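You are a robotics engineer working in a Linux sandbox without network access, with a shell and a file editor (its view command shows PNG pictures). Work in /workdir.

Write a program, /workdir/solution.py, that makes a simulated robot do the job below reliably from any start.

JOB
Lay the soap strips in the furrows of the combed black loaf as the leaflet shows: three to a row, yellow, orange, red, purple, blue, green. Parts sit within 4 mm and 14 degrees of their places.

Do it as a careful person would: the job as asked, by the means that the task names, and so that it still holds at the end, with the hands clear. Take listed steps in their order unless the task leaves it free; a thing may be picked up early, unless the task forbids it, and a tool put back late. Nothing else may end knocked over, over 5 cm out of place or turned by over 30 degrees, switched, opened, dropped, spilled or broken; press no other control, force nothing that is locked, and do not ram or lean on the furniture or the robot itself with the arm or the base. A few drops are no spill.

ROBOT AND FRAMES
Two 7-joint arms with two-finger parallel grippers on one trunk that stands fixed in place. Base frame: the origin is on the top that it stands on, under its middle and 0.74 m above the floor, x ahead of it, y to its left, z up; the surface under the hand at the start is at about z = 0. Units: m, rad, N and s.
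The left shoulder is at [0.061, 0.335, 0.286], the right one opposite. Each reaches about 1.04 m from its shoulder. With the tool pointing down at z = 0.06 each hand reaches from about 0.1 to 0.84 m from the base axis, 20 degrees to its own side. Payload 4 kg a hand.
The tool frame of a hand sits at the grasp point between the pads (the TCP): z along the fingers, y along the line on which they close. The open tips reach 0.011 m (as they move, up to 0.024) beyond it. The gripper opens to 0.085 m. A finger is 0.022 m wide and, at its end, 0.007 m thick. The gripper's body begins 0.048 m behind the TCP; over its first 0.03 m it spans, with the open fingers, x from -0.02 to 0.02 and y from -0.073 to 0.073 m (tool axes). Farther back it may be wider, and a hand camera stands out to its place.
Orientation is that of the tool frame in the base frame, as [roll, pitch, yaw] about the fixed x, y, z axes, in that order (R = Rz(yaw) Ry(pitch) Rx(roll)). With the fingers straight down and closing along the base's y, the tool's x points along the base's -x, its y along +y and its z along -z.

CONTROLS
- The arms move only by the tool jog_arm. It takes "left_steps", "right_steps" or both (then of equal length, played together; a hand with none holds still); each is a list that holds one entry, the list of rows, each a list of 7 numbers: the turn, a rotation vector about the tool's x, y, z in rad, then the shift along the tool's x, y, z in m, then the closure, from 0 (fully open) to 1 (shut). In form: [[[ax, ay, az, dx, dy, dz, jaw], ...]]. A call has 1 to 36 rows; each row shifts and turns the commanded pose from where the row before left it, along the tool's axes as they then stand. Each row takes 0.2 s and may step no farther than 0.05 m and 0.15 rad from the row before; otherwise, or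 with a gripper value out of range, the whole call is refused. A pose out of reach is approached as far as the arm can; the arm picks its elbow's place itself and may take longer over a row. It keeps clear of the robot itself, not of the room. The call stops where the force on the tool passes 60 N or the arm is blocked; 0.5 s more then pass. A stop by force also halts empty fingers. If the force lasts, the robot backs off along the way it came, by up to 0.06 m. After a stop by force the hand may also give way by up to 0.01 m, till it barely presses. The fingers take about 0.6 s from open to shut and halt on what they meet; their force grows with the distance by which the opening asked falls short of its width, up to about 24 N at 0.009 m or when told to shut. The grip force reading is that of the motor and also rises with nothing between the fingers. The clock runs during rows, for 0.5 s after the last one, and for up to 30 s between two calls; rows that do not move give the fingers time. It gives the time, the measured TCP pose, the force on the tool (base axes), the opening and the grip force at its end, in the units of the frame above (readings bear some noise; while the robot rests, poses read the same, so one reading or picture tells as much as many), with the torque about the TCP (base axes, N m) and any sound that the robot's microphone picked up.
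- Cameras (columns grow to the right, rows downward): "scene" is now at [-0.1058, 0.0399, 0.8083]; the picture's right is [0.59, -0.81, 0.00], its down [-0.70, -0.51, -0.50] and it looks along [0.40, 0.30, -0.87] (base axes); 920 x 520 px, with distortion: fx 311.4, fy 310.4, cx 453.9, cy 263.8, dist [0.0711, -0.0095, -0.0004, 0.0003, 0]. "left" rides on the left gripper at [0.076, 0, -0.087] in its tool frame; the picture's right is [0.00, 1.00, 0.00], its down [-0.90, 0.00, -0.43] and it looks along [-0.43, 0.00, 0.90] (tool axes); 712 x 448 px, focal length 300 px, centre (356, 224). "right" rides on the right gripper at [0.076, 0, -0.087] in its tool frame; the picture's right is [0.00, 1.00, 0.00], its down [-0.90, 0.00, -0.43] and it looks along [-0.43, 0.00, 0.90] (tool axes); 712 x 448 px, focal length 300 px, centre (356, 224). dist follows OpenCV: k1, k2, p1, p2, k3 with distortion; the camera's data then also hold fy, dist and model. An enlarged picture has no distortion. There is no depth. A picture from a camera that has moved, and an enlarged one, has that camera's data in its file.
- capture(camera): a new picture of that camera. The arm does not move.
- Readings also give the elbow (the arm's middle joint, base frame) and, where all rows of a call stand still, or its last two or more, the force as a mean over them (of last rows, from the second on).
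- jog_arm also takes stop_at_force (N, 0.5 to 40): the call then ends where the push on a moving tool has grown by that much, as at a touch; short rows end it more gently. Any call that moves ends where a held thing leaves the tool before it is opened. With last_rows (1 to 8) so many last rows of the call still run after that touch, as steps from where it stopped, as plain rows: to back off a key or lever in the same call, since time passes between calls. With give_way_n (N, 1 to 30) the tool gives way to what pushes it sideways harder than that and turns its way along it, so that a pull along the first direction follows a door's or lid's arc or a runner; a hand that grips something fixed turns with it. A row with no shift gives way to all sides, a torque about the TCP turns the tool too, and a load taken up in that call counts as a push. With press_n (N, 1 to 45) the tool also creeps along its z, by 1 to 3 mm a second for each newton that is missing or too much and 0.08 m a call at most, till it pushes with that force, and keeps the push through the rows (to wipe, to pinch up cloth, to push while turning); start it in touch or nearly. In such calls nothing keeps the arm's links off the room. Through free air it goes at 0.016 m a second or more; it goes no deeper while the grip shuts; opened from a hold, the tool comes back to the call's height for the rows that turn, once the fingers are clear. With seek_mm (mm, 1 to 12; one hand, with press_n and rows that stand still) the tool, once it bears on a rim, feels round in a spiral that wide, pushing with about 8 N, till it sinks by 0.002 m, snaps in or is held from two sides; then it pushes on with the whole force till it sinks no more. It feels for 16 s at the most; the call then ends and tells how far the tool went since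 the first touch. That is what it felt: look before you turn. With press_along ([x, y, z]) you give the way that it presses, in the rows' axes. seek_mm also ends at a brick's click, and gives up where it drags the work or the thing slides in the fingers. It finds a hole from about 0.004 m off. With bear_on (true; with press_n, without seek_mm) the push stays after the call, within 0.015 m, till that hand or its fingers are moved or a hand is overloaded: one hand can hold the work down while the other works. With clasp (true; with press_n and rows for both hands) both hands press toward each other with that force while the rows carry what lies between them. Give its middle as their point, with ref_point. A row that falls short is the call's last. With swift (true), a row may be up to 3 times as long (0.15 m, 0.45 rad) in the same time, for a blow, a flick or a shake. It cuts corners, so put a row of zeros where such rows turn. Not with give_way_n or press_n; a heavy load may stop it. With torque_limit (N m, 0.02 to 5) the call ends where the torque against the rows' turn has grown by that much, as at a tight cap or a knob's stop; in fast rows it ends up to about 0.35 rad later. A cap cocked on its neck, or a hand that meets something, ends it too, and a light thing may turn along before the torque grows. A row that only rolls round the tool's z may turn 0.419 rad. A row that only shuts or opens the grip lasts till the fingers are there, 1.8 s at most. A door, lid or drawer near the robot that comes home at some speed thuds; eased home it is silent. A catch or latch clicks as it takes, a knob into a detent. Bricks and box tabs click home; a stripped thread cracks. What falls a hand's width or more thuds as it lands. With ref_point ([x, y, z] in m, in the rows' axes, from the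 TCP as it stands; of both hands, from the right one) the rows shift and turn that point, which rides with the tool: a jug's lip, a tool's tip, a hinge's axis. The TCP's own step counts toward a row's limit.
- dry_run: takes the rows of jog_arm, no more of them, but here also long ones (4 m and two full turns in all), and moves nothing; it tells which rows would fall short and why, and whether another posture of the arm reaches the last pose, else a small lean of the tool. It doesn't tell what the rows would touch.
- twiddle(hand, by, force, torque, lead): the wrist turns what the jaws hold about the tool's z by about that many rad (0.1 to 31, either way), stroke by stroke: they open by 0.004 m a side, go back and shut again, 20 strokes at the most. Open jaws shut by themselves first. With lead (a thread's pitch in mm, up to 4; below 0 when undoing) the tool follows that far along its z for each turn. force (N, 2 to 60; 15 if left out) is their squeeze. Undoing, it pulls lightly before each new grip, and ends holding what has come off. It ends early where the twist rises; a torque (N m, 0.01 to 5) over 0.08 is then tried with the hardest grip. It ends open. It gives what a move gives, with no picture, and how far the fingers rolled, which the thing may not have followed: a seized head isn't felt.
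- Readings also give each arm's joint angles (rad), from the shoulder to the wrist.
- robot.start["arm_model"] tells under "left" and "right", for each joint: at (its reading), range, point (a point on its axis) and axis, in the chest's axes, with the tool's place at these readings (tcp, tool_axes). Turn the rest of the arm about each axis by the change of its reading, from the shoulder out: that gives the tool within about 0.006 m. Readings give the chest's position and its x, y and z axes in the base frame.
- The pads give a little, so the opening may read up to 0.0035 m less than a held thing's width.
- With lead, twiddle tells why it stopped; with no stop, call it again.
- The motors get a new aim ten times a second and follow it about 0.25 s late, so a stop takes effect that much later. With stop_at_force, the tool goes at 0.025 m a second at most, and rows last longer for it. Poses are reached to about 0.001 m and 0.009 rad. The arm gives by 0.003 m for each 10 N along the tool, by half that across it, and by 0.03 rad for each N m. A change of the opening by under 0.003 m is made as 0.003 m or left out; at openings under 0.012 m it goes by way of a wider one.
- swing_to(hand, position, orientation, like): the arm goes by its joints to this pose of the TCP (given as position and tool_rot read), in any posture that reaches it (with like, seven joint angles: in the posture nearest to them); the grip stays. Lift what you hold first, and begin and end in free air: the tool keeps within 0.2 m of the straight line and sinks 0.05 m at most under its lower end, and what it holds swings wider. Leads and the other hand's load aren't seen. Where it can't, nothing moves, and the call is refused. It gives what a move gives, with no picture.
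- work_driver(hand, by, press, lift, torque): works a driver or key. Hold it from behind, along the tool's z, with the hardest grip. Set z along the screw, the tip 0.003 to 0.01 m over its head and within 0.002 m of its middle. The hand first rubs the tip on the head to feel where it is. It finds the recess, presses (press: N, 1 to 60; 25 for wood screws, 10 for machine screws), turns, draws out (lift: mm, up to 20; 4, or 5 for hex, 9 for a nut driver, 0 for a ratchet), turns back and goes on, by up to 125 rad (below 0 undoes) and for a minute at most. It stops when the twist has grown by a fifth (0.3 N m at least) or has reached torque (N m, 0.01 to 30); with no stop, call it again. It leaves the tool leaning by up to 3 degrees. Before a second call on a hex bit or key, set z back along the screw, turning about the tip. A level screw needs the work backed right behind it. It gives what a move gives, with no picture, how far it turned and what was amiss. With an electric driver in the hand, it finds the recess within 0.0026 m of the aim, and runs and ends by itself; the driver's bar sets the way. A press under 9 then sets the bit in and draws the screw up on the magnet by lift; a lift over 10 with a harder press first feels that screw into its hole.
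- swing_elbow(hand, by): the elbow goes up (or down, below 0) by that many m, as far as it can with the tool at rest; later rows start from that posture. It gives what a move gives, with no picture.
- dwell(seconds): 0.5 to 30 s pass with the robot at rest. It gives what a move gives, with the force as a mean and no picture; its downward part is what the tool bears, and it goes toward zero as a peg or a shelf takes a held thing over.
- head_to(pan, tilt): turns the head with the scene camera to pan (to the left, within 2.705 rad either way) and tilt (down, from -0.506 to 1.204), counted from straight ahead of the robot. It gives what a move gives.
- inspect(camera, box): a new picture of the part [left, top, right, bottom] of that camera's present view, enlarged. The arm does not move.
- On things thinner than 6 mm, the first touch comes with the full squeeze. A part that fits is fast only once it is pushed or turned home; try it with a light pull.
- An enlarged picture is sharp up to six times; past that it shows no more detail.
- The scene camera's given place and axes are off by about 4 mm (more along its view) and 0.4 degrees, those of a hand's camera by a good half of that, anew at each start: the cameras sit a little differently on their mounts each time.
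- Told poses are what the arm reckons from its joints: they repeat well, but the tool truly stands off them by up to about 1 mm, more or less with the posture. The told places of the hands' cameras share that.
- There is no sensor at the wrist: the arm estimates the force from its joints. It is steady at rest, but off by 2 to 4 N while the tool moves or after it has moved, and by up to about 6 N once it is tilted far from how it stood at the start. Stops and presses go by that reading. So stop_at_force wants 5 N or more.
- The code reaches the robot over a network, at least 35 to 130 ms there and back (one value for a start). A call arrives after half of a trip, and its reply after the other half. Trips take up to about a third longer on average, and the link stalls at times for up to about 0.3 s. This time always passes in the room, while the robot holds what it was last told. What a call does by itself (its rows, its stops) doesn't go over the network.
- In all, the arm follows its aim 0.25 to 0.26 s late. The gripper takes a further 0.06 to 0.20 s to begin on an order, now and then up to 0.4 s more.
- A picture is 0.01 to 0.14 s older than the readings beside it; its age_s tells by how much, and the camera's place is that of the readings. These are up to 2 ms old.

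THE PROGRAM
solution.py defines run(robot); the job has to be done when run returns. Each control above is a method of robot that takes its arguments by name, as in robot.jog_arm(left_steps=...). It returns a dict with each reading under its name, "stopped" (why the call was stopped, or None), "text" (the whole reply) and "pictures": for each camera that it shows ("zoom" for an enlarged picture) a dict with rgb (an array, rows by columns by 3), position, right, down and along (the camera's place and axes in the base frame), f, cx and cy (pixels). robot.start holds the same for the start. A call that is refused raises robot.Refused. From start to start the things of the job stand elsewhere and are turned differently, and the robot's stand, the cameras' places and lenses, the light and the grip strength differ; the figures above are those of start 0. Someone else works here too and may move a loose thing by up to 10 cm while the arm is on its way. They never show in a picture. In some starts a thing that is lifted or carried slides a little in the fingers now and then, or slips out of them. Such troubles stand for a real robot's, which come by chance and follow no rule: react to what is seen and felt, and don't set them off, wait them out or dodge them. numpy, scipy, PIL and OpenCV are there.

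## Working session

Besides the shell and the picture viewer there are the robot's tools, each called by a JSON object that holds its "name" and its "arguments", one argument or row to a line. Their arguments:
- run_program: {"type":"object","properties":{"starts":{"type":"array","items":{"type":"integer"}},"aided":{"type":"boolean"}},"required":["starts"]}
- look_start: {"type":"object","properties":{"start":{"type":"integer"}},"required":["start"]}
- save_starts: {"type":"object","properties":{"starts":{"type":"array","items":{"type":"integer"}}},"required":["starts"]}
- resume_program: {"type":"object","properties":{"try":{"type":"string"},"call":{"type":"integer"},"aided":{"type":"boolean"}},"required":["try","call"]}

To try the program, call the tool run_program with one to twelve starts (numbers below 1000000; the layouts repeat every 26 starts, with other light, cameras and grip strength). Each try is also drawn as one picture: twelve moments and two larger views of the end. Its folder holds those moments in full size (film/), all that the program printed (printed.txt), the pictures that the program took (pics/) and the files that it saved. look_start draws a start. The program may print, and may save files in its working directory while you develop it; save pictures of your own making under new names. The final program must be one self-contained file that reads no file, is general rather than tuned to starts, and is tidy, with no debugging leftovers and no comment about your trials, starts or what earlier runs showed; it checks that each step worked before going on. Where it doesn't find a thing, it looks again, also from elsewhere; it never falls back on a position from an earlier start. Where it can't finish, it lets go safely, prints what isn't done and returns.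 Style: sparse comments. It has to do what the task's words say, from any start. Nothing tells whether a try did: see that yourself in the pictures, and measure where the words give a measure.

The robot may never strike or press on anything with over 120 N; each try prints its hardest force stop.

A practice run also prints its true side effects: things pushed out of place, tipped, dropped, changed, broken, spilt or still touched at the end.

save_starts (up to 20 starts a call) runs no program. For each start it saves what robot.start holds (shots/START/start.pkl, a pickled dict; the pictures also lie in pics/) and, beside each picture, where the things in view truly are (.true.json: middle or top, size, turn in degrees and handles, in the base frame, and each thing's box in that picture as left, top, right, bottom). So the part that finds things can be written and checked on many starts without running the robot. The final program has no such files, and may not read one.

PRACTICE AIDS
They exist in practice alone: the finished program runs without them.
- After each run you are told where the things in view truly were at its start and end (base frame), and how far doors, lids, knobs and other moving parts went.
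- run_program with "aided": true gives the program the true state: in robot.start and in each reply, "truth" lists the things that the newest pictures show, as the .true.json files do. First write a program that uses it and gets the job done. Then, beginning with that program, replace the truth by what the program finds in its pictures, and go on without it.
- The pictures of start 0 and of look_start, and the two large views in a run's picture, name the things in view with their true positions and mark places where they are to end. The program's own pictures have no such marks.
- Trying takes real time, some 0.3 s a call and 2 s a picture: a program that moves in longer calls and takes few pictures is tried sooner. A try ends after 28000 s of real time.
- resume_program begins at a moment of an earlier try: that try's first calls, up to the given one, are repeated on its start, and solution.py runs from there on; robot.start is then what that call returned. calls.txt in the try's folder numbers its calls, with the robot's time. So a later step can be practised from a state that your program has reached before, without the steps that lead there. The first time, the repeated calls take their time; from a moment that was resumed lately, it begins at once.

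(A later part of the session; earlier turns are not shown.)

```bash
cd /workdir && ls && wc -l src/* && cat build.py && cat src/a_base.py
```

```text
build.py
col.py
ed.py
geo.py
kin.py
lay.py
meas.py
mont.py
mould.pkl
mv.py
ov.py
pic.py
pics
roll.pkl
rp.py
runs
shots
solution.py
src
start0
t.py
t2.py
t3.py
tp.py
truth.py
tv.py
v
  225 src/a_base.py
  330 src/b_vision.py
  189 src/c_arm.py
  841 src/d_job.py
  108 src/dev.py
   47 src/x_hand.py
   42 src/x_probe.py
   65 src/x_roll.py
 1847 total
import sys
s=''.join(open(f'/workdir/src/{n}.py').read() for n in('a_base','b_vision','c_arm','d_job'))
if __name__=='__main__':
    for extra in sys.argv[1:]: s+='\n\n'+open(f'/workdir/src/{extra}.py').read()
    open('/workdir/solution.py','w').write(s)
"""Lay 18 soap strips in the furrows of the combed loaf, three to a row, in rainbow order."""
import itertools
from types import SimpleNamespace

import cv2
import numpy as np
from scipy.ndimage import gaussian_filter, map_coordinates, median_filter
from scipy.optimize import least_squares
from scipy.spatial.transform import Rotation

# Hue ranges in degrees, listed from the far furrow to the near one.
COLOURS = {'yellow': (38, 90), 'orange': (4, 28), 'red': (-25, 4),
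           'purple': (238, 290), 'blue': (195, 238), 'green': (100, 170)}

LENGTH, WIDTH, HEIGHT = 0.095, 0.013, 0.0147
RIM_Z, FLOOR_Z = 0.0996, 0.0916
RIM_OUTER, RIM_INNER = (0.0518, 0.1538), (0.0445, 0.148)
FURROWS = (0.0365, 0.0222, 0.0074, -0.0074, -0.0222, -0.0365)
SEATS = (-0.098, 0.0, 0.098)

SPAN, TIP = 0.0853, 0.0244   # widest opening; how far the tips reach past the TCP
OPEN, LOOSE = 0.026, 0.016   # openings to take and to let go of a strip
NARROW = 0.019               # opening to take one off the loaf
GRIP_Z = 0.0063              # height of the tips above a strip's underside
MARGIN = 0.004
deg = np.radians
inv = np.linalg.inv


class Trouble(Exception):
    """A step did not go as planned."""


# ---------------------------------------------------------------- geometry

def frame(x=0.0, y=0.0, z=0.0, yaw=0.0, pitch=0.0, roll=0.0):
    x, y, z, yaw, pitch, roll = np.broadcast_arrays(x, y, z, yaw, pitch, roll)
    T = np.tile(np.eye(4), (x.size, 1, 1))
    angles = np.stack([roll, pitch, yaw], -1).reshape(-1, 3)
    T[:, :3, :3] = Rotation.from_euler('xyz', angles).as_matrix()
    T[:, :3, 3] = np.stack([x, y, z], -1).reshape(-1, 3)
    return T.reshape(x.shape + (4, 4))


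DOWN = np.diag([-1.0, 1.0, -1.0, 1.0])
FLIP = np.diag([-1.0, -1.0, 1.0, 1.0])


def grid(*axes):
    return [a.ravel() for a in np.meshgrid(*axes, indexing='ij')]


def apply(T, points):
    return np.asarray(points) @ T[..., :3, :3].swapaxes(-1, -2) + T[..., None, :3, 3]


def shifted(T, by):
    T = T.copy()
    T[..., :3, 3] += by
    return T


def raised(T, by):
    return shifted(T, [0, 0, by])


def heading(T):
    return np.arctan2(T[..., 1, 0], T[..., 0, 0])


def half_turn(angle):
    return (angle + np.pi / 2) % np.pi - np.pi / 2


def apart(A, B):
    """Distance and angle between two strip poses; a strip's ends are alike."""
    return np.linalg.norm(A[:2, 3] - B[:2, 3]), abs(half_turn(heading(A) - heading(B)))


def turns(R):
    return Rotation.from_matrix(R).as_rotvec()


def line(A, B):
    turn, shift = turns(A[:3, :3].T @ B[:3, :3]), B[:3, 3] - A[:3, 3]
    count = 2 + int(max(np.linalg.norm(shift) / 0.003, np.linalg.norm(turn) / 0.012))
    t = np.linspace(0, 1, count)[:, None]
    T = shifted(np.tile(A, (count, 1, 1)), t * shift)
    T[:, :3, :3] = A[:3, :3] @ Rotation.from_rotvec(t * turn).as_matrix()
    return T


def thinned(path, step, turn):
    """Poses of a dense path, about step metres or turn radians apart."""
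    shift = np.linalg.norm(np.diff(path[:, :3, 3], axis=0), axis=1)
    angle = np.linalg.norm(turns(path[:-1, :3, :3].swapaxes(1, 2) @ path[1:, :3, :3]), axis=1)
    effort = np.r_[0, np.cumsum(np.maximum(shift / step, angle / turn) + 1e-9)]
    marks = np.linspace(0, effort[-1], 1 + int(np.ceil(effort[-1])))
    return np.unique(np.searchsorted(effort, marks).clip(0, len(path) - 1))


class Solid:
    """A box in some frame, with its surface blown up by a radius."""

    def __init__(self, T, x0, x1, y0, y1, z0, z1, radius=0.0):
        low, high = np.sort([[x0, y0, z0], [x1, y1, z1]], axis=0)
        T = T @ frame(*(low + high) / 2)
        self.R, self.centre = T[:3, :3].astype(np.float32), T[:3, 3].astype(np.float32)
        self.half, self.radius = ((high - low) / 2).astype(np.float32), radius
        self.extent = np.abs(self.R) @ self.half + radius

    def distance(self, points):
        over = np.abs((points - self.centre) @ self.R) - self.half
        out = np.maximum(over, 0)
        return np.sqrt(np.einsum('...i,...i', out, out)) - self.radius - 0.01 * ~out.any(-1)

    def blocks(self, eye, rays, pad):
        """Whether the stretches from eye to eye + ray pass through it."""
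        start, rays = (eye - self.centre) @ self.R, rays @ self.R + 1e-12
        middle, half = -start / rays, (self.half + self.radius + pad) / np.abs(rays)
        return (middle - half).max(-1).clip(0) < np.minimum((middle + half).min(-1), 1)


def capsule(a, b, radius):
    along = b - a
    T = frame(*a, np.arctan2(along[1], along[0]), -np.arctan2(along[2], np.hypot(*along[:2])))
    return Solid(T, 0, np.linalg.norm(along), 0, 0, 0, 0, radius)


def clearance(points, radii, solids, cap=0.03):
    """Least distance of each set of balls (sets, balls, 3) from the solids."""
    points = points.astype(np.float32)
    reach = np.broadcast_to(radii, points.shape[1]).astype(np.float32)
    low, high = (points - reach[:, None]).min(1) - cap, (points + reach[:, None]).max(1) + cap
    least = np.full(len(points), cap)
    for s in solids:
        near = ((low < s.centre + s.extent) & (high > s.centre - s.extent)).all(1) & (least > 0)
        if near.any():
            least[near] = np.minimum(least[near], (s.distance(points[near]) - reach).min(1))
    return least


def mould_solids(T):
    return [Solid(T, -0.058, 0.058, -0.159, 0.159, 0, 0.1, 0.002),
            Solid(T, -0.056, 0.056, -0.183, 0.183, 0.072, 0.083, 0.004),
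            Solid(T, -0.033, 0.033, 0.16, 0.184, 0.09, 0.113, 0.003),
            Solid(T, -0.033, 0.033, -0.16, -0.184, 0.09, 0.113, 0.003)]


def loaf_solids(T):
    """The loaf's ridges and the rim round them, closer than mould_solids has them."""
    return [Solid(T, -0.058, 0.058, -0.159, 0.159, 0, FLOOR_Z + 0.004)] + mould_solids(T)[2:] + [
        Solid(T, *box, 0, RIM_Z) for s in (-1, 1) for box in (
            (s * RIM_INNER[0], s * 0.058, -0.159, 0.159), (-0.058, 0.058, s * RIM_INNER[1], s * 0.159))]


def bench_solids(T):
    """Leaflets, racks, trays and walls, in the frame of the mould's place on the bench."""
    solids = [Solid(T, *box) for box in (
        (0.135, 0.345, -0.22, 0.22, 0.066, 0.081), (0.142, 0.345, 0.205, 0.22, 0, 0.07),
        (0.142, 0.345, -0.205, -0.22, 0, 0.07), (-0.06, 0.06, -0.361, -0.41, 0, 0.016),
        (-0.078, 0.078, -0.373, -0.41, 0, 0.057), (-0.11, 0.11, -0.405, -0.52, 0, 0.058),
        (-0.17, -0.14, -0.42, -0.51, 0, 0.013), (-0.2, 0.15, -0.52, -1.2, 0, 0.085),
        (-0.215, -0.01, 0.355, 0.71, 0, 0.06), (-0.36, -0.25, 0.36, 0.75, 0, 0.07),
        (-1, 1, -1.17, -2, 0, 2), (0.34, 1, -2, 2, 0, 2))]
    for x, y, z in ((0.1445, 0, 0.08), (0.0275, 0.56, 0), (0.1445, -0.665, 0)):
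        solids.append(Solid(T @ frame(x, y, z, pitch=deg(36)), 0, 0.005, -0.21, 0.21, 0, 0.33))
        solids.append(Solid(T @ frame(x, y, z), 0.1, 0.25, -0.21, 0.21, 0, 0.13))
    return solids


def strip_solid(T):
    return Solid(T, -LENGTH / 2, LENGTH / 2, -WIDTH / 2, WIDTH / 2, 0, HEIGHT)


def rectangle(half, z):
    return np.stack(grid((-half[0], half[0]), (-half[1], half[1]), z), 1)


MAST = [Solid(frame(), 0, 0, 0, 0, 0, 0.01, 0.05),
        Solid(frame(), -0.06, 0.065, -0.03, 0.03, 0.04, 0.12),
        Solid(frame(-0.02, pitch=-0.16), 0, 0, 0, 0, 0.1, 0.8, 0.03)]
SPINE = np.c_[np.linspace(-0.041, 0.041, 12), np.zeros(12), np.full(12, HEIGHT / 2)]
SHAPE = np.array([(sx * x, sy * y, z) for sx in (-1, 1) for sy in (-1, 1) for x, y, z in (
    (0.0473, 0.0045, 0), (0.045, 0.0058, 0), (0.0475, 0.0045, 0.009), (0.045, 0.0064, 0.003),
    (0.045, 0.0064, 0.009), (0.0468, 0.003, 0.0125), (0.044, 0.0048, 0.0128), (0.043, 0.0018, HEIGHT))])


def tip_reach(opening):
    return TIP - 0.057 + np.sqrt(0.057 ** 2 - max(opening / 2 - 0.006, 0) ** 2)


def finger_sections(opening):
    """Cross-sections of one finger, from its tip back: half x, inner y, outer y, z."""
    w, tip = opening / 2, tip_reach(opening)
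    return np.array([(0.009, w, w + 0.0076, tip), (0.011, w, w + 0.015, tip - 0.005),
                     (0.011, w, w + 0.017, tip - 0.034), (0.0195, w + 0.002, w + 0.029, tip - 0.045),
                     (0.0195, w / 2 + 0.004, 0.053 + 0.5 * w, tip / 2 - 0.058),
                     (0.0195, 0.007, 0.063 + 0.24 * w, -0.07), (0.0195, 0.007, 0.05, -0.09)])


def box_surface(x0, x1, y0, y1, z0, z1):
    axes = [np.linspace(a, b, 2 + int(abs(b - a) / 0.012)) for a, b in ((x0, x1), (y0, y1), (z0, z1))]
    P = np.stack(grid(*axes), 1)
    return P[((P == P.min(0)) | (P == P.max(0))).any(1)]


CAMERA = frame(0.076, 0, -0.087, pitch=-0.444) @ frame(yaw=np.pi / 2)


def hand_balls(opening):
    """The hand and wrist as balls in the tool frame."""
    points, sections = [], finger_sections(opening)
    for a, b in zip(sections, sections[1:]):
        for x, inner, outer, z in np.linspace(a, b, 1 + int(np.ceil((a[3] - b[3]) / 0.009)), endpoint=False):
            points += [(sx * x, sy * y, z) for sx in (-1, 1) for sy in (-1, 1)
                       for y in np.linspace(inner, outer, 2 + int((outer - inner) / 0.02))]
            points += [(0, sy * outer, z) for sy in (-1, 1)]
    points = np.vstack([points, apply(CAMERA, box_surface(-0.022, 0.022, -0.021, 0.021, -0.025, 0))])
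    balls = [(0, 0, z, 0.04 if z > -0.14 else 0.046) for z in np.arange(-0.112, -0.3, -0.02)]
    balls += [(0, 0, -0.31, 0.062)] + [(0.07, y, -0.152, 0.018) for y in (-0.03, -0.01, 0.01, 0.03)]
    balls += [(-0.045, y, z, 0.017) for y in (-0.005, 0.005) for z in (-0.1, -0.11)]
    balls = np.vstack([np.c_[points, np.zeros(len(points))], balls])
    return balls[:, :3], balls[:, 3]
```

```bash
cd /workdir && cat src/b_vision.py
```

```text
# ---------------------------------------------------------------- pictures

def correction(mount):
    return frame(*mount[:3], *mount[3:6])


def camera_pose(picture):
    T = frame(*picture['position'])
    T[:3, :3] = Rotation.from_matrix(np.array([picture[k] for k in ('right', 'down', 'along')]).T).as_matrix()
    return T


class View:
    """A picture with its camera. A hand camera's told place is corrected by mount."""

    def __init__(self, picture, tool=np.eye(4), mount=np.zeros(6), opening=None):
        self.rgb = np.asarray(picture['rgb']).astype(np.float32)
        self.height, self.width = self.rgb.shape[:2]
        self.focal = np.array([picture['f'], picture.get('fy', picture['f'])])
        self.middle = np.array([picture['cx'], picture['cy']]) - 0.5
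        self.dist = picture.get('dist')
        self.tool, self.on_tool = tool, inv(tool) @ camera_pose(picture)
        self.remount(mount)
        self.hand = np.zeros((self.height, self.width), np.uint8)
        if opening is not None:
            self.draw_hand(opening)

    def remount(self, mount):
        self.T = self.tool @ CAMERA @ correction(mount) @ inv(CAMERA) @ self.on_tool
        self.eye = self.T[:3, 3]

    def project(self, points):
        local = (points - self.eye) @ self.T[:3, :3]
        flat = local[..., :2] / np.maximum(local[..., 2:], 1e-3)
        if self.dist is not None:
            r2 = (flat ** 2).sum(-1, keepdims=True).clip(0, 4)
            flat = flat * (1 + self.dist[0] * r2 + self.dist[1] * r2 ** 2 + self.dist[4] * r2 ** 3)
        return flat * self.focal + self.middle

    def on_plane(self, pixels, z):
        flat = (pixels - self.middle) / self.focal
        rays = np.concatenate([flat, np.ones_like(flat[..., :1])], -1) @ self.T[:3, :3].T
        return self.eye + rays * (self.eye[2] - z) / np.maximum(-rays[..., 2:], 0.02)

    def sample(self, image, pose, xs, ys, z):
        """An image's values over a grid in a frame, one row for each x."""
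        x, y = np.meshgrid(xs, ys, indexing='ij')
        pixels = self.project(apply(pose, np.stack([x, y, np.full_like(x, z)], -1)))
        return map_coordinates(image.astype(np.float32), pixels[..., ::-1].transpose(2, 0, 1), order=1)

    def silhouette(self, points, grow=0):
        mask = np.zeros_like(self.hand)
        corners = np.round(self.project(points).clip(-3000, 3000)).astype(np.int32)
        cv2.fillConvexPoly(mask, cv2.convexHull(corners), 1)
        return cv2.dilate(mask, np.ones((2 * grow + 1,) * 2, np.uint8)) > 0

    def draw_hand(self, opening):
        sections = finger_sections(opening)[:-1]
        for a, b, side in zip([*sections[:-1]] * 2, [*sections[1:]] * 2, np.repeat((-1, 1), 5)):
            corners = [(sx * s[0], side * y, s[3]) for s in (a, b) for sx in (-1, 1) for y in s[1:3]]
            self.hand |= self.silhouette(apply(self.tool, corners), 4)
        self.hand |= self.silhouette(apply(self.tool, rectangle((0.02, 0.07), (-0.05, -0.08))), 4)

    def shows(self, points, solids=(), border=6):
        u, v = np.round(self.project(points).clip(-1, 5000)).astype(int).T
        inside = (u >= border) & (u < self.width - border) & (v >= border) & (v < self.height - border)
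        inside[inside] = self.hand[v[inside], u[inside]] == 0
        for s in solids:
            inside &= ~s.blocks(self.eye, points - self.eye, 0.001)
        return inside

    def hidden(self, solids, z):
        """Pixels where the plane at height z is covered by the hand or a solid."""
        u, v = np.meshgrid(np.arange(0.5, self.width, 2), np.arange(0.5, self.height, 2))
        rays = (self.on_plane(np.stack([u, v], -1), z) - self.eye).astype(np.float32)
        mask = np.linalg.norm(rays, axis=-1) > 0.75
        for s in solids:
            mask[~mask] = s.blocks(self.eye, rays[~mask], 0.003)
        mask = cv2.resize(mask.astype(np.uint8), (self.width, self.height), interpolation=cv2.INTER_NEAREST)
        mask[[0, -1]] = mask[:, [0, -1]] = 1
        return (mask | self.hand) > 0

    def cast(self):
        """The colour of grey things in this picture."""
        pixels = self.rgb[::4, ::4].reshape(-1, 3)
        top, low = pixels.max(1), pixels.min(1)
        grey = pixels[(top > 70) & (top < 235) & (top - low < 0.3 * top)]
        return np.median(grey / grey.mean(1, keepdims=True), 0) if len(grey) > 200 else np.ones(3)

    def balance(self, cast):
        hsv = cv2.cvtColor((self.rgb / cast).astype(np.float32), cv2.COLOR_RGB2HSV)
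        self.hue, self.value = (hsv[..., 0] + 40) % 360 - 40, hsv[..., 2]
        self.saturation = np.minimum(hsv[..., 1], cv2.cvtColor(self.rgb, cv2.COLOR_RGB2HSV)[..., 1] + 0.03)

    def mask(self, colour=None):
        low, high = COLOURS.get(colour, (-40, 320))
        mask = (self.hue > low - 5) & (self.hue < high + 5) & (self.saturation > 0.27)
        mask &= self.saturation * self.value > 14
        return cv2.medianBlur(mask.astype(np.uint8), 3) > 0


def spot_mould(view, centre, reach, yaws):
    """Best match of a crimson ring round something that is not bare bench: score, pose."""
    step = 0.002
    xs, ys = (np.arange(c - r - 0.17, c + r + 0.17, step) for c, r in zip(centre, reach))
    points = np.stack([*np.meshgrid(xs, ys, indexing='ij'), np.full((len(xs), len(ys)), RIM_Z)], -1)
    u, v = view.project(points).astype(np.float32).transpose(2, 0, 1)
    top = cv2.remap(view.rgb / view.cast().astype(np.float32), u, v, cv2.INTER_LINEAR) + 4
    r, g, b = top.transpose(2, 0, 1)
    known = top.max(2) > 4.5
    crimson = (np.clip(((r - g) / r - 0.25) / 0.25, 0, 1) * (b > 0.9 * g)).astype(np.float32)
    filling = (known & (crimson < 0.3) & ((top.max(2) < 90) | (top.min(2) < 0.6 * top.max(2)))).astype(np.float32)
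    x, y = np.meshgrid(*[np.arange(-85, 86) * step] * 2, indexing='ij')
    best = (-np.inf, None)
    for yaw in yaws:
        a, c = np.abs(x * np.cos(yaw) + y * np.sin(yaw)), np.abs(y * np.cos(yaw) - x * np.sin(yaw))
        beyond = np.maximum(a - RIM_OUTER[0], c - RIM_OUTER[1])
        ring, inside, outside = (m / m.sum() for m in (
            (beyond < 0) & (beyond > -0.007), beyond < -0.012, (beyond > 0.001) & (beyond < 0.006)))
        score = cv2.filter2D(crimson, -1, ring - inside - 0.5 * outside) + cv2.filter2D(filling, -1, inside)
        score = score[85:-85, 85:-85]
        i, j = np.unravel_index(score.argmax(), score.shape)
        if score[i, j] > best[0]:
            best = (score[i, j], frame(xs[i + 85], ys[j + 85], yaw=yaw))
    return best


def rim_samples():
    points, normals = [], []
    for (a, b), outward in ((RIM_OUTER, 1), (RIM_INNER, -1)):
        for s in (-1, 1):
            points += [(s * a, y, RIM_Z) for y in np.linspace(-0.14, 0.14, 60)]
            points += [(x, s * b, RIM_Z) for x in np.linspace(-0.038, 0.038, 30)]
            normals += [(s * outward, 0, 0)] * 60 + [(0, s * outward, 0)] * 30
    return np.array(points), np.array(normals, float)


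RIM_POINTS, RIM_NORMALS = rim_samples()


def rim_edges(view, mould, window):
    """Look for the rim's edges where they stand free against what lies below."""
    points, normals = apply(mould, RIM_POINTS), RIM_NORMALS @ mould[:3, :3].T
    sight = view.eye - points
    which = np.flatnonzero(view.shows(points, border=10) & ((sight * normals).sum(1) < 0)
                           & (np.linalg.norm(sight, axis=1) < 2.2 * sight[:, 2]))
    points, normals = points[which], normals[which]
    pixels = view.project(points)
    along = view.project(points + 0.001 * np.cross([0, 0, 1], normals)) - pixels
    across = along[:, ::-1] * [1, -1] / np.linalg.norm(along, axis=1, keepdims=True)
    span = ((view.project(points + window * normals) - pixels) * across).sum(1, keepdims=True)
    across, span = across * np.sign(span), np.maximum(np.abs(span), 2.5)
    trial = pixels[:, None] + (span * np.linspace(-1, 1, 81))[..., None] * across[:, None]
    redness = cv2.GaussianBlur(view.rgb[..., 0] - view.rgb[..., 1], (0, 0), 0.7)
    inner, outer = (map_coordinates(redness, (trial + k * across[:, None])[..., ::-1].transpose(2, 0, 1), order=1)
                    for k in (-1, 1))
    drop = inner - outer
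    at = drop.argmax(1)
    found = (drop.max(1, initial=0) > 12) & (at > 0) & (at < 80)
    return SimpleNamespace(points=RIM_POINTS[which][found], pixels=trial[np.arange(len(at)), at][found],
                           across=across[found], expected=len(which))


def fit_rim(views, mould, mount=None, windows=(0.005, 0.002)):
    """Refine the mould's pose, and the camera's mount if given, on the rim's edges.

    Returns the pose, the mount, how many edge points should show, and the share of them that agree.
    """
    x = np.zeros(3) if mount is None else np.r_[0, 0, 0, mount]
    spread = np.array([0.01, 0.01, 0.03] + [0.003] * 3 + [0.004] * 3)[:len(x)]

    def placed(x):
        for view in views if mount is not None else ():
            view.remount(x[3:])
        return mould @ frame(x[0], x[1], yaw=x[2])

    def misses(x):
        pose = placed(x)
        return np.concatenate([((v.project(apply(pose, e.points)) - e.pixels) * e.across).sum(1)
                               for v, e in zip(views, edges)] + [x / spread])

    for window in windows:
        pose = placed(x)
        edges = [rim_edges(view, pose, window) for view in views]
        x = least_squares(misses, x, loss='cauchy', f_scale=0.6, x_scale=1e-3).x
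    expected = sum(e.expected for e in edges)
    agree = (np.abs(misses(x)[:-len(x)]) < 1.3).sum() / max(expected, 1)
    return placed(x), x[3:], expected, agree


class Outline:
    """The extremes of a mask in many directions; those that touch hidden pixels are only bounds."""

    def __init__(self, view, mask, hidden, pose):
        self.view, self.mask, self.hidden = view, mask, hidden
        edge = np.vstack(cv2.findContours(mask.astype(np.uint8), cv2.RETR_EXTERNAL, cv2.CHAIN_APPROX_NONE)[0])[:, 0]
        cut = cv2.dilate(hidden.astype(np.uint8), np.ones((5, 5), np.uint8))[edge[:, 1], edge[:, 0]] > 0
        ends = view.project(apply(pose, SPINE[[0, -1]]))
        angles = np.arctan2(*(ends[1] - ends[0])[::-1]) + deg(
            np.add.outer((0, 180), (-12, 0, 12, 30, 55, 75, 84, 90, 96, 105, 125, 150)).ravel())
        self.ways = np.stack([np.cos(angles), np.sin(angles)])
        extent = edge @ self.ways
        self.bound = extent[cut].max(0, initial=-np.inf) > extent.max(0) - 1
        self.extent = extent.max(0) + 0.5
        self.scale = np.linalg.norm(pose[:3, 3] - view.eye) / view.focal[0]

    def misses(self, pose, grow):
        over = ((self.view.project(apply(pose, SHAPE)) @ self.ways).max(0) + grow - self.extent) * self.scale
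        return np.where(self.bound, np.minimum(over, 0), over)


def fit_strip(outlines, start):
    """Fit a strip to its outlines: level at the given height from one, freely from several."""
    prior = np.array([0.0006, 0.003, 0.003, 0.003, 0.003, 0.0003])[:4 if len(outlines) == 1 else 6]

    def placed(x):
        _, along, across, yaw, z, pitch = np.r_[x, 0, 0][:6]
        return start @ frame(along, across, z, yaw, pitch)

    def misses(x):
        return np.concatenate([o.misses(placed(x), x[0]) for o in outlines] + [x * prior])

    fit = least_squares(misses, 0 * prior, loss='soft_l1', f_scale=0.001,
                        x_scale=(1, 1e-3, 1e-3, 0.02, 1e-3, 0.02)[:len(prior)])
    pose, first = placed(fit.x), outlines[0]
    model = first.view.silhouette(apply(pose, SHAPE))
    shown = (model & ~first.hidden).sum()
    error = np.sqrt((fit.fun[:-len(prior)] ** 2).sum() / max(sum((~o.bound).sum() for o in outlines), 1))
    return SimpleNamespace(pose=pose, error=error, scale=first.scale, ends=(~first.bound[[1, 13]]).sum(),
                           shown=shown / max(model.sum(), 1), filled=(model & first.mask).sum() / max(shown, 1))


def strip_ends(view, colour, pose):
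    """How far a strip's two ends stand off along its axis, the +x end first; nan where none shows."""
    mask, pixels = view.mask(colour), view.project(apply(pose, SHAPE))
    axis = np.diff(view.project(apply(pose, SPINE[[0, -1]])), axis=0)[0]
    steps, offsets = np.arange(-0.018, 0.02, 0.0002), []
    for sign in (1, -1):
        x, _, z = SHAPE[np.argmax(sign * pixels @ axis)]
        # the glossy edge is too pale to count as coloured
        band = view.sample(mask, pose, x + sign * (steps - 0.0007), np.linspace(-0.0055, 0.0055, 15), z)
        inside = band.mean(1) > 0.15
        offsets.append(sign * min(steps[:-1][inside[:-1] & ~inside[1:]], key=abs, default=np.nan))
    return np.array(offsets)


def slide(view, colour, pose):
    """How far a strip lies along its axis from this pose; nan if its ends do not tell."""
    ends = strip_ends(view, colour, pose)
    if abs(ends[0] - ends[1]) < 0.003:
        return ends.mean()
    return 0.0 if (abs(ends) < 0.002).any() else np.nan


def covers(view, colour, pose):
    return view.sample(view.mask(colour), pose, np.linspace(-0.04, 0.04, 41), np.linspace(-0.004, 0.004, 9), 0.011).mean() > 0.55


def posture(view, colour, pose):
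    """Which way up a strip lies, from an enlarged picture taken from above.

    Its top is lumpy and its underside flat. So on its side it shows one wavy and one straight
    edge, and its upper face is dappled only when it is upright.
    """
    xs, ys = np.arange(-0.04, 0.04, 0.00025), np.arange(-0.01, 0.01, 0.0001)
    inside = view.sample(view.mask(colour), pose, xs, ys, HEIGHT / 2) > 0.5
    edges = [median_filter(ys[way.argmax(1)], 9) for way in (inside, inside[:, ::-1])]
    waves = np.array([np.abs(e - np.polyval(np.polyfit(xs, e, 1), xs)).mean() for e in edges]) + 1e-6
    face = np.log(30 + view.sample(view.rgb.sum(2), pose, xs, np.arange(-0.004, 0.004, 0.00025), 0.013))
    dapple = np.percentile(np.abs(gaussian_filter(face, (3, 8)) - gaussian_filter(face, 8)), 75)
    lopsided = waves.max() / waves.min()
    return SimpleNamespace(upright=lopsided < 2 and dapple > 0.015, on_side=lopsided > 2.8,
                           top=np.sign(waves[1] - waves[0] + 1e-9) * pose[:3, 1])


def blobs(view, colour, mask):
    joined = cv2.morphologyEx(mask.astype(np.uint8), cv2.MORPH_CLOSE, np.ones((3, 3), np.uint8))
    _, labels, stats, _ = cv2.connectedComponentsWithStats(joined)
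    low, high = COLOURS[colour]
    for label in np.flatnonzero(stats[1:, cv2.CC_STAT_AREA] > 40) + 1:
        blob = (labels == label) & mask
        if low < np.median(view.hue[blob]) <= high:
            yield blob


def footprint(view, blob, z):
    """Rough pose, length and width of what a blob shows, if that lies at height z."""
    flat = view.on_plane(np.argwhere(blob)[:, ::-1].astype(float), z + HEIGHT / 2)[:, :2]
    middle, sides, angle = cv2.minAreaRect(flat.astype(np.float32) * 1000)
    yaw = deg(angle if sides[0] > sides[1] else angle + 90)
    return frame(middle[0] / 1000, middle[1] / 1000, z, yaw), max(sides) / 1000, min(sides) / 1000


def find_strips(view, hidden, tumbled=()):
    """Strips on the bench. Those of the tumbled colours may lean on something, and so fit less well."""
    found, coloured = [], view.mask()
    for colour in COLOURS:
        mask = view.mask(colour)
        covered = hidden | (cv2.morphologyEx((coloured & ~mask).astype(np.uint8), cv2.MORPH_OPEN, np.ones((5, 5))) > 0)
        for blob in blobs(view, colour, mask & ~hidden):
            rough, length, width = footprint(view, blob, 0)
            if not (0.028 < length < 0.135 and 0.006 < width < 0.045):
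                continue
            fit = fit_strip([Outline(view, blob, covered, rough)], rough)
            if fit.error < (0.0025 if colour in tumbled else 0.0012) + 1.2 * fit.scale and fit.filled > 0.5 and fit.ends:
                fit.colour, fit.whole = colour, fit.ends == 2 and fit.shown > 0.85
                found.append(fit)
    return found


def find_astray(views, colour, mould, seats):
    """The pose of a strip that lies on the loaf or its rim, apart from those in the given seats."""
    outlines, rough = [], None
    for view in views:
        hidden = view.hand > 0
        for seat in seats:
            hidden |= view.silhouette(apply(seat, SHAPE), 2)
        if colour == 'red':
            hidden |= ~view.silhouette(apply(mould, rectangle(np.subtract(RIM_INNER, 0.003), (RIM_Z, RIM_Z))))
        mask = view.mask(colour) & ~hidden & view.silhouette(apply(mould, rectangle((0.09, 0.19), (0.09, 0.12))))
        loaf = view.silhouette(apply(mould, rectangle(RIM_OUTER, (RIM_Z, 0.115))))
        mask = cv2.morphologyEx(mask.astype(np.uint8), cv2.MORPH_OPEN, np.ones((4, 4))) > 0
        blob = max(blobs(view, colour, mask), key=lambda blob: (blob & loaf).sum(), default=mask & False)
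        if not (blob & loaf).any() or footprint(view, blob, RIM_Z)[1] < 0.028:
            return None
        rough = footprint(view, blob, FLOOR_Z + 0.004)[0] if rough is None else rough
        outlines.append(Outline(view, blob, hidden, rough))
    fit = fit_strip(outlines, rough)
    return fit.pose if fit.pose[2, 3] > 0.07 and fit.error < 0.004 else None
```

```bash
cd /workdir && cat src/c_arm.py && cat src/dev.py
```

```text
# ---------------------------------------------------------------- arms

class Arm:
    def __init__(self, robot, side):
        self.robot, self.side = robot, side
        start, model = robot.start, robot.start['arm_model'][side]
        chest = np.eye(4)
        chest[:3] = np.array([*start['chest axes'], start['chest position']]).T
        self.zero, self.pivots = np.array(model['at']), apply(chest, model['point'])
        axes = np.array(model['axis']) @ chest[:3, :3].T
        self.axes = axes / np.linalg.norm(axes, axis=1, keepdims=True)
        self.tool = np.eye(4)
        self.tool[:3, :3] = Rotation.from_matrix(chest[:3, :3] @ np.array(model['tool_axes']).T).as_matrix()
        self.tool[:3, 3] = apply(chest, [model['tcp']])[0]
        self.base = self.pivots[0, :2]
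        self.column = Solid(frame(*self.base), 0, 0, 0, 0, 0, 0.29, 0.048)
        self.read(start)
        self.camera = inv(self.pose) @ camera_pose(start['pictures'][side])
        self.opening = min(self.width, SPAN)
        self.mount, self.cast, self.calibrated = np.zeros(6), None, False
        self.parked, self.held, self.load = False, None, None

    def read(self, reply):
        self.pose = frame(*reply[self.side + '_position'], *reply[self.side + '_tool_rot'][::-1])
        self.q = np.array(reply[self.side + '_joint angles'])
        self.width = reply[self.side + '_grip_width']
        return reply

    def forward(self, q):
        """Tool poses, joint points and joint axes for rows of joint angles."""
        R, t = np.tile(np.eye(3), (len(q), 1, 1)), np.zeros((len(q), 3))
        points, axes = [], []
        for pivot, axis, angle in zip(self.pivots, self.axes, (q - self.zero).T[..., None, None]):
            points.append(R @ pivot + t)
            axes.append(R @ axis)
            K = np.cross(np.eye(3), axis)
            R = R @ (np.eye(3) + np.sin(angle) * K + (1 - np.cos(angle)) * K @ K)
            t = points[-1] - R @ pivot
        T = np.tile(np.eye(4), (len(q), 1, 1))
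        T[:, :3, :3], T[:, :3, 3] = R, t
        return T @ self.tool, np.stack(points, 1), np.stack(axes, 1)

    def solve(self, poses, seed=None, slack=0.0):
        """Elbow-up joint angles for the poses, and whether they keep off the limits."""
        if seed is None:
            wrist = poses[:, :2, 3] - 0.31 * poses[:, :2, 2] - self.base
            q = np.tile([0, 0.5, 0, 1.5, 0, 1.1, 0], (len(poses), 1))
            q[:, 0] = np.arctan2(wrist[:, 1], wrist[:, 0]) * self.axes[0, 2]
        else:
            q = np.array(np.broadcast_to(seed, (len(poses), 7)))
        free, miss = [0, 1, 3, 4, 5, 6], np.ones(len(poses))
        for _ in range(20):
            rest = np.flatnonzero(miss > 1e-4)
            if not len(rest):
                break
            T, points, axes = self.forward(q[rest])
            error = np.c_[poses[rest, :3, 3] - T[:, :3, 3],
                          0.3 * turns(poses[rest, :3, :3] @ T[:, :3, :3].swapaxes(1, 2))]
            J = np.concatenate([np.cross(axes, T[:, None, :3, 3] - points), 0.3 * axes], 2)[:, free]
            step = np.linalg.solve(J @ J.swapaxes(1, 2) + 1e-5 * np.eye(6), J @ error[..., None])[..., 0]
            q[np.ix_(rest, free)] += step / np.maximum(1, np.abs(step).max(1, keepdims=True) / 0.6)
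            miss[rest] = np.linalg.norm(error, axis=1)
        if seed is None:
            q = (q + np.pi) % (2 * np.pi) - np.pi
        return q, (miss < 1e-3) & ((q + slack > (-2.7, -1, -1, 0.35, -2.0, 0.2, -3.4))
                                   & (q - slack < (2.7, 1.7, 1, 2.47, 2.0, 1.98, 3.4))).all(1)

    def room(self, poses, solids, opening, load=None, q=None):
        """Clearance of the hand, of a strip in it, and, given joint angles, of the links."""
        points, radii = hand_balls(opening)
        if load is not None:
            points, radii = np.vstack([points, apply(load, SPINE)]), np.r_[radii, np.full(len(SPINE), WIDTH / 2)]
        placed = apply(poses, points)
        least = clearance(placed, radii, solids)
        least[(placed[..., 2] - 1.3 * radii * (radii > WIDTH)).min(1) < 0.0015] = -0.01
        if q is not None:
            least = np.minimum(least, clearance(self.links(q)[:, 2:], 0.052, solids))
        return least

    def links(self, q):
        """Points along the upper arm and the forearm."""
        joints = self.forward(q)[1]
        return np.stack([joints[:, a] + t * (joints[:, b] - joints[:, a])
                         for a, b, ts in ((1, 3, (0, 0.3, 0.6, 0.8)), (3, 5, np.linspace(0, 1, 7))) for t in ts], 1)

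    def body(self):
        shoulder, elbow, wrist = self.forward(self.q[None])[1][0, [1, 3, 5]]
        return [capsule(shoulder, elbow, 0.055), capsule(elbow, wrist, 0.055),
                capsule(wrist, apply(self.pose, [(0, 0, -0.11)])[0], 0.05),
                Solid(self.pose, -0.025, 0.1, -0.065, 0.065, -0.18, -0.05),
                Solid(self.pose, -0.05, 0.05, -0.03, 0.03, -0.05, 0.03)]

    def effort(self, q, start=None):
        return (np.abs(q - (self.q if start is None else start)) * (1.5, 1.5, 0, 1, 1, 1, 1)).max(-1)

    def swing(self, q0, q1):
        q = np.linspace(q0, q1, 2 + int(np.abs(q1 - q0).max() / 0.006))
        return self.forward(q)[0], q

    def route(self, goal, q_goal, solids):
        """Legs of a free way to the goal: straight up, round by the joints, straight down."""
        opening = max(self.opening, self.width)
        ends = self.room(np.stack([self.pose, goal]), solids, opening, self.held).min()
        inward = np.r_[self.base - self.pose[:2, 3], 0]
        for height, back, tuck in ((0, 0, 0), (0.17, 0, 0), (0.21, 0, 0), (0.19, 0.2, 0), (0.27, 0, 0), (0.27, 0.3, 0),
                                   (0.27, 0, 1), (0.36, 0, 0), (0.36, 0.3, 1), (0.36, 0, 1)):
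            a, b = (raised(T, max(0, height - T[2, 3])) for T in (self.pose, goal))
            a = shifted(a, back * inward)
            (qa, qb), solved = self.solve(np.stack([a, b]), np.stack([self.q, q_goal]), np.inf)
            tucked = [np.array([q[0], 0.15, 0, 1.9, 0, 1.09, q[6]]) for q in (qa, qb)] * tuck
            stops = [qa, *tucked, qb]
            path, q = (np.concatenate(part) for part in zip(*map(self.swing, stops, stops[1:])))
            t = np.linspace(0, 1, len(path))[:, None]
            path = shifted(path, (1 - t) * (a - path[0])[:3, 3] + t * (b - path[-1])[:3, 3])
            path[0], path[-1] = a, b
            some = thinned(path, 0.012, 0.08)
            if not solved.all() or self.room(path[some], solids, opening, self.held, q[some]).min() < 0.018:
                continue
            legs = [line(self.pose, a), path, line(b, goal)]
            if min(self.room(leg[::3], solids, opening, self.held).min() for leg in legs[::2]) >= min(ends - 0.002, 0.006):
                yield [leg for leg in legs if leg is path or len(leg) > 2]

    def rows(self, legs, step, turn):
        jaw = float(np.clip(1 - self.opening / SPAN, 0, 1))
        rows, last = [], self.pose
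        for leg in legs:
            for pose in leg[thinned(leg, step, turn)[1:]]:
                change, last = inv(last) @ pose, pose
                rows.append([*map(float, turns(change[:3, :3])), *map(float, change[:3, 3]), jaw])
            rows.append([0.0] * 6 + [jaw])
        return rows

    def can(self, legs):
        for coarse in (1, 1.5, 2, 3, 5, 8):
            rows = self.rows(legs, 0.04 * coarse, 0.125 * coarse)
            if len(rows) <= 36:
                try:
                    return 'fall short' not in self.robot.dry_run(**{self.side + '_steps': [rows]})['text']
                except self.robot.Refused:
                    break
        return False

    def jog(self, rows, **options):
        self.parked = False
        for i in range(0, len(rows), 36):
            reply = self.read(self.robot.jog_arm(**{self.side + '_steps': [rows[i:i + 36]]}, **options))
            if reply['stopped']:
                raise Trouble(f'{self.side} arm {reply["stopped"]}')
            if self.held is not None and self.width < 0.006:
                raise Trouble(f'the strip has slipped from the {self.side} hand')

    def follow(self, legs, step=0.04, **options):
        self.jog(self.rows(legs, step, 0.125), **options)
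        if np.linalg.norm((self.pose - legs[-1][-1])[:3, 3]) > 0.004:
            self.grip(self.opening)
        if np.linalg.norm((self.pose - legs[-1][-1])[:3, 3]) > 0.008:
            raise Trouble(f'{self.side} arm fell short')

    def move(self, goal, step=0.025, **options):
        self.follow([line(self.pose, goal)], step, **options)

    def settle(self, goal, within=0.0006):
        for _ in range(3):
            if np.abs((self.pose - goal)[:3, 3]).max() < within:
                break
            self.move(goal)

    def grip(self, opening):
        self.opening = opening
        self.jog(self.rows([self.pose[None]] * 2, 1, 1))

    def close_up(self, view, points):
        pixels = view.project(points)
        size = (view.width, view.height)
        return self.view([*(pixels.min(0) - 8).clip(0, size), *(pixels.max(0) + 8).clip(0, size)])

    def view(self, box=None):
        if box is None:
            picture = self.robot.capture(camera=self.side)['pictures'][self.side]
            self.pose = camera_pose(picture) @ inv(self.camera)
        else:
            picture = self.robot.inspect(camera=self.side, box=[int(b) for b in box])['pictures']['zoom']
        view = View(picture, self.pose, self.mount, self.width)
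        if self.cast is None:
            self.cast = view.cast()
        view.balance(self.cast)
        return view

import time as _time, traceback as _tb
np.set_printoptions(precision=4, suppress=True, linewidth=200)
CAP = 1300
class Proxy:
    def __init__(s, r):
        s.r, s.start, s.Refused, s.n, s.clock, s.truth = r, r.start, r.Refused, 0, 0, r.start.get('truth')
        s.counts = {}
    def __getattr__(s, name):
        def call(**k):
            s.n += 1; s.counts[name] = s.counts.get(name, 0) + 1
            if s.clock > CAP or s.n > 2 * CAP: raise KeyboardInterrupt
            rep = getattr(s.r, name)(**k)
            s.clock = rep.get('clock', s.clock)
            if rep.get('truth'): s.truth = rep['truth']
            if name == 'dry_run' and 'fall short' in rep['text']: log('   dry:', rep['text'][:230].replace('\n', ' '))
            if name != 'dry_run' and 'out of reach' in rep['text']: log('   REACH', [l[:260] for l in rep['text'].split('\n') if 'out of reach' in l])
            if rep.get('stopped'): log('   STOP', rep['stopped'])
            for l in rep['text'].split('\n'):
                if 'sound' in l.lower() or 'heard' in l.lower(): log('   SOUND', l[:200])
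            return rep
        return call
PX = None
import pickle as _pk, builtins as _b
LOG = open('log.txt', 'w'); VIEWS = []; JOB = None
def log(*a): _b.print(f'[{PX.n:4d} {PX.clock:6.1f}]', *a, file=LOG, flush=True)
def print(*a):
    log('PRINT', *a)
    if str(a[0]).startswith(('not done', 'Traceback')): _b.print(*a)
_init = Job.__init__
def init(self, robot):
    global JOB
    JOB = self; _init(self, robot)
Job.__init__ = init
_view = Arm.view
def view(self, box=None):
    v = _view(self, box)
    VIEWS.append(dict(n=PX.n, side=self.side, pose=self.pose, mount=self.mount, width=self.width, cast=self.cast, mould=JOB.mould, bench=JOB.bench,
                      laid=set(JOB.laid), held=self.held, truth=things(), box=box, strips=[(s.colour, s.pose) for s in JOB.strips]))
    return v
Arm.view = view
_ends = strip_ends
def strip_ends(view, colour, pose):
    r = _ends(view, colour, pose); log('    ends', np.round(np.array(r) * 1000, 1)); return r
def near(colour, pose, d=.03):
    T = [t for t in things() if t['name'].startswith(colour) and np.linalg.norm(t['centre'][:2] - pose[:2, 3]) < d]
    if not T: return ''
    t = min(T, key=lambda t: np.linalg.norm(t['centre'][:2] - pose[:2, 3]))
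    return f"true {np.round((t['centre'][:2] - pose[:2,3])*1000,1)} z {t['centre'][2]} yaw {t['yaw']} tilt {t.get('tilt')}"
_posture = posture
def posture(view, colour, pose):
    r = _posture(view, colour, pose); log('  POSTURE', r.upright, r.on_side, near(colour, pose)); return r
_astray = find_astray
def find_astray(views, colour, mould, seats):
    r = _astray(views, colour, mould, seats)
    log('  ASTRAY', colour, None if r is None else ((inv(mould) @ r)[:3, 3], np.degrees(heading(r)).round(), near(colour, r))); return r
def desc(x):
    if isinstance(x, Strip): return f'{x.colour}({x.pose[0,3]:.3f},{x.pose[1,3]:.3f},{np.degrees(heading(x.pose)):.0f})'
    if isinstance(x, Arm): return x.side
    if isinstance(x, SimpleNamespace):
        if hasattr(x, 'grip'): return f'<{x.arm.side} direct={getattr(x,"direct",None)} gap={getattr(x,"gap",0)*1000:.0f} w={getattr(x,"width",0):.4f} at={x.grip[0,3]:.3f} p={np.degrees(np.arcsin(x.grip[0,2])):.0f} r={np.degrees(np.arcsin(x.grip[1,2])):.0f}>'
        return '<..>'
    if isinstance(x, (tuple, bool, str, int, type(None))): return str(x)
    return type(x).__name__
def traced(cls, name, after=None):
    f = getattr(cls, name)
    def g(self, *a, **k):
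        log(name, *map(desc, a))
        try: r = f(self, *a, **k)
        except Trouble as t:
            log(' ', name, 'TROUBLE', t); raise
        if after: after(self, r, *a)
        return r
    setattr(cls, name, g)
def things():
    t = PX.truth or []
    return [x for x in (t['things'] if isinstance(t, dict) else t) if 'strip' in x['name']]
def _cal(job, r, arm): log('  mould', job.mould[:2, 3], np.degrees(heading(job.mould)).round(2), 'mount', arm.mount, 'cast', arm.cast, 'views', len(r))
def _sur(job, r, *a): log('  known', len(job.strips), 'seen', job.seen.mean().round(2), r, *map(desc, job.strips))
def _pick(job, r, *a): log('  ->', desc(r), '' if r is None else f'held {r.arm.held[:2,3]} q {r.arm.q}')
for n in ('drag', 'set_down', 'recover', 'look_at', 'park', 'refind_mould', 'swing', 'turn_over', 'tidy_loaf', 'shove', 'retrieve', 'forget'): traced(Job, n)
traced(Job, 'calibrate', _cal); traced(Job, 'pick', _pick)
traced(Job, 'lay', lambda job, r, *a: None if r else log('  -> REFUSED'))
_survey = Job.survey
def survey(self, enough):
    if enough(): return True
    log('survey'); r = _survey(self, enough); _sur(self, r); return r
Job.survey = survey
_sw = Job.seat_well
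def seat_well(self, arm, slot, seat):
    r = _sw(self, arm, slot, seat); log('  judge', slot, r, near(colour_of(slot), seat, .04)); return r
Job.seat_well = seat_well
_attempt = Job.attempt
def attempt(self, step, *args):
    def guarded(*a):
        try: return step(*a)
        except Trouble: raise
        except Exception: log('BUG', _tb.format_exc()[-700:]); raise
    return _attempt(self, guarded, *args)
Job.attempt = attempt
_run = run
def run(robot):
    global PX
    PX = Proxy(robot)
    try: _run(PX)
    except KeyboardInterrupt: print('not done: CAP')
    except Exception: log(_tb.format_exc()); print('Traceback', _tb.format_exc()[-300:])
    log('END', PX.counts, 'cpu', round(_time.process_time()))
    _pk.dump(VIEWS, open('views.pkl', 'wb'))
```

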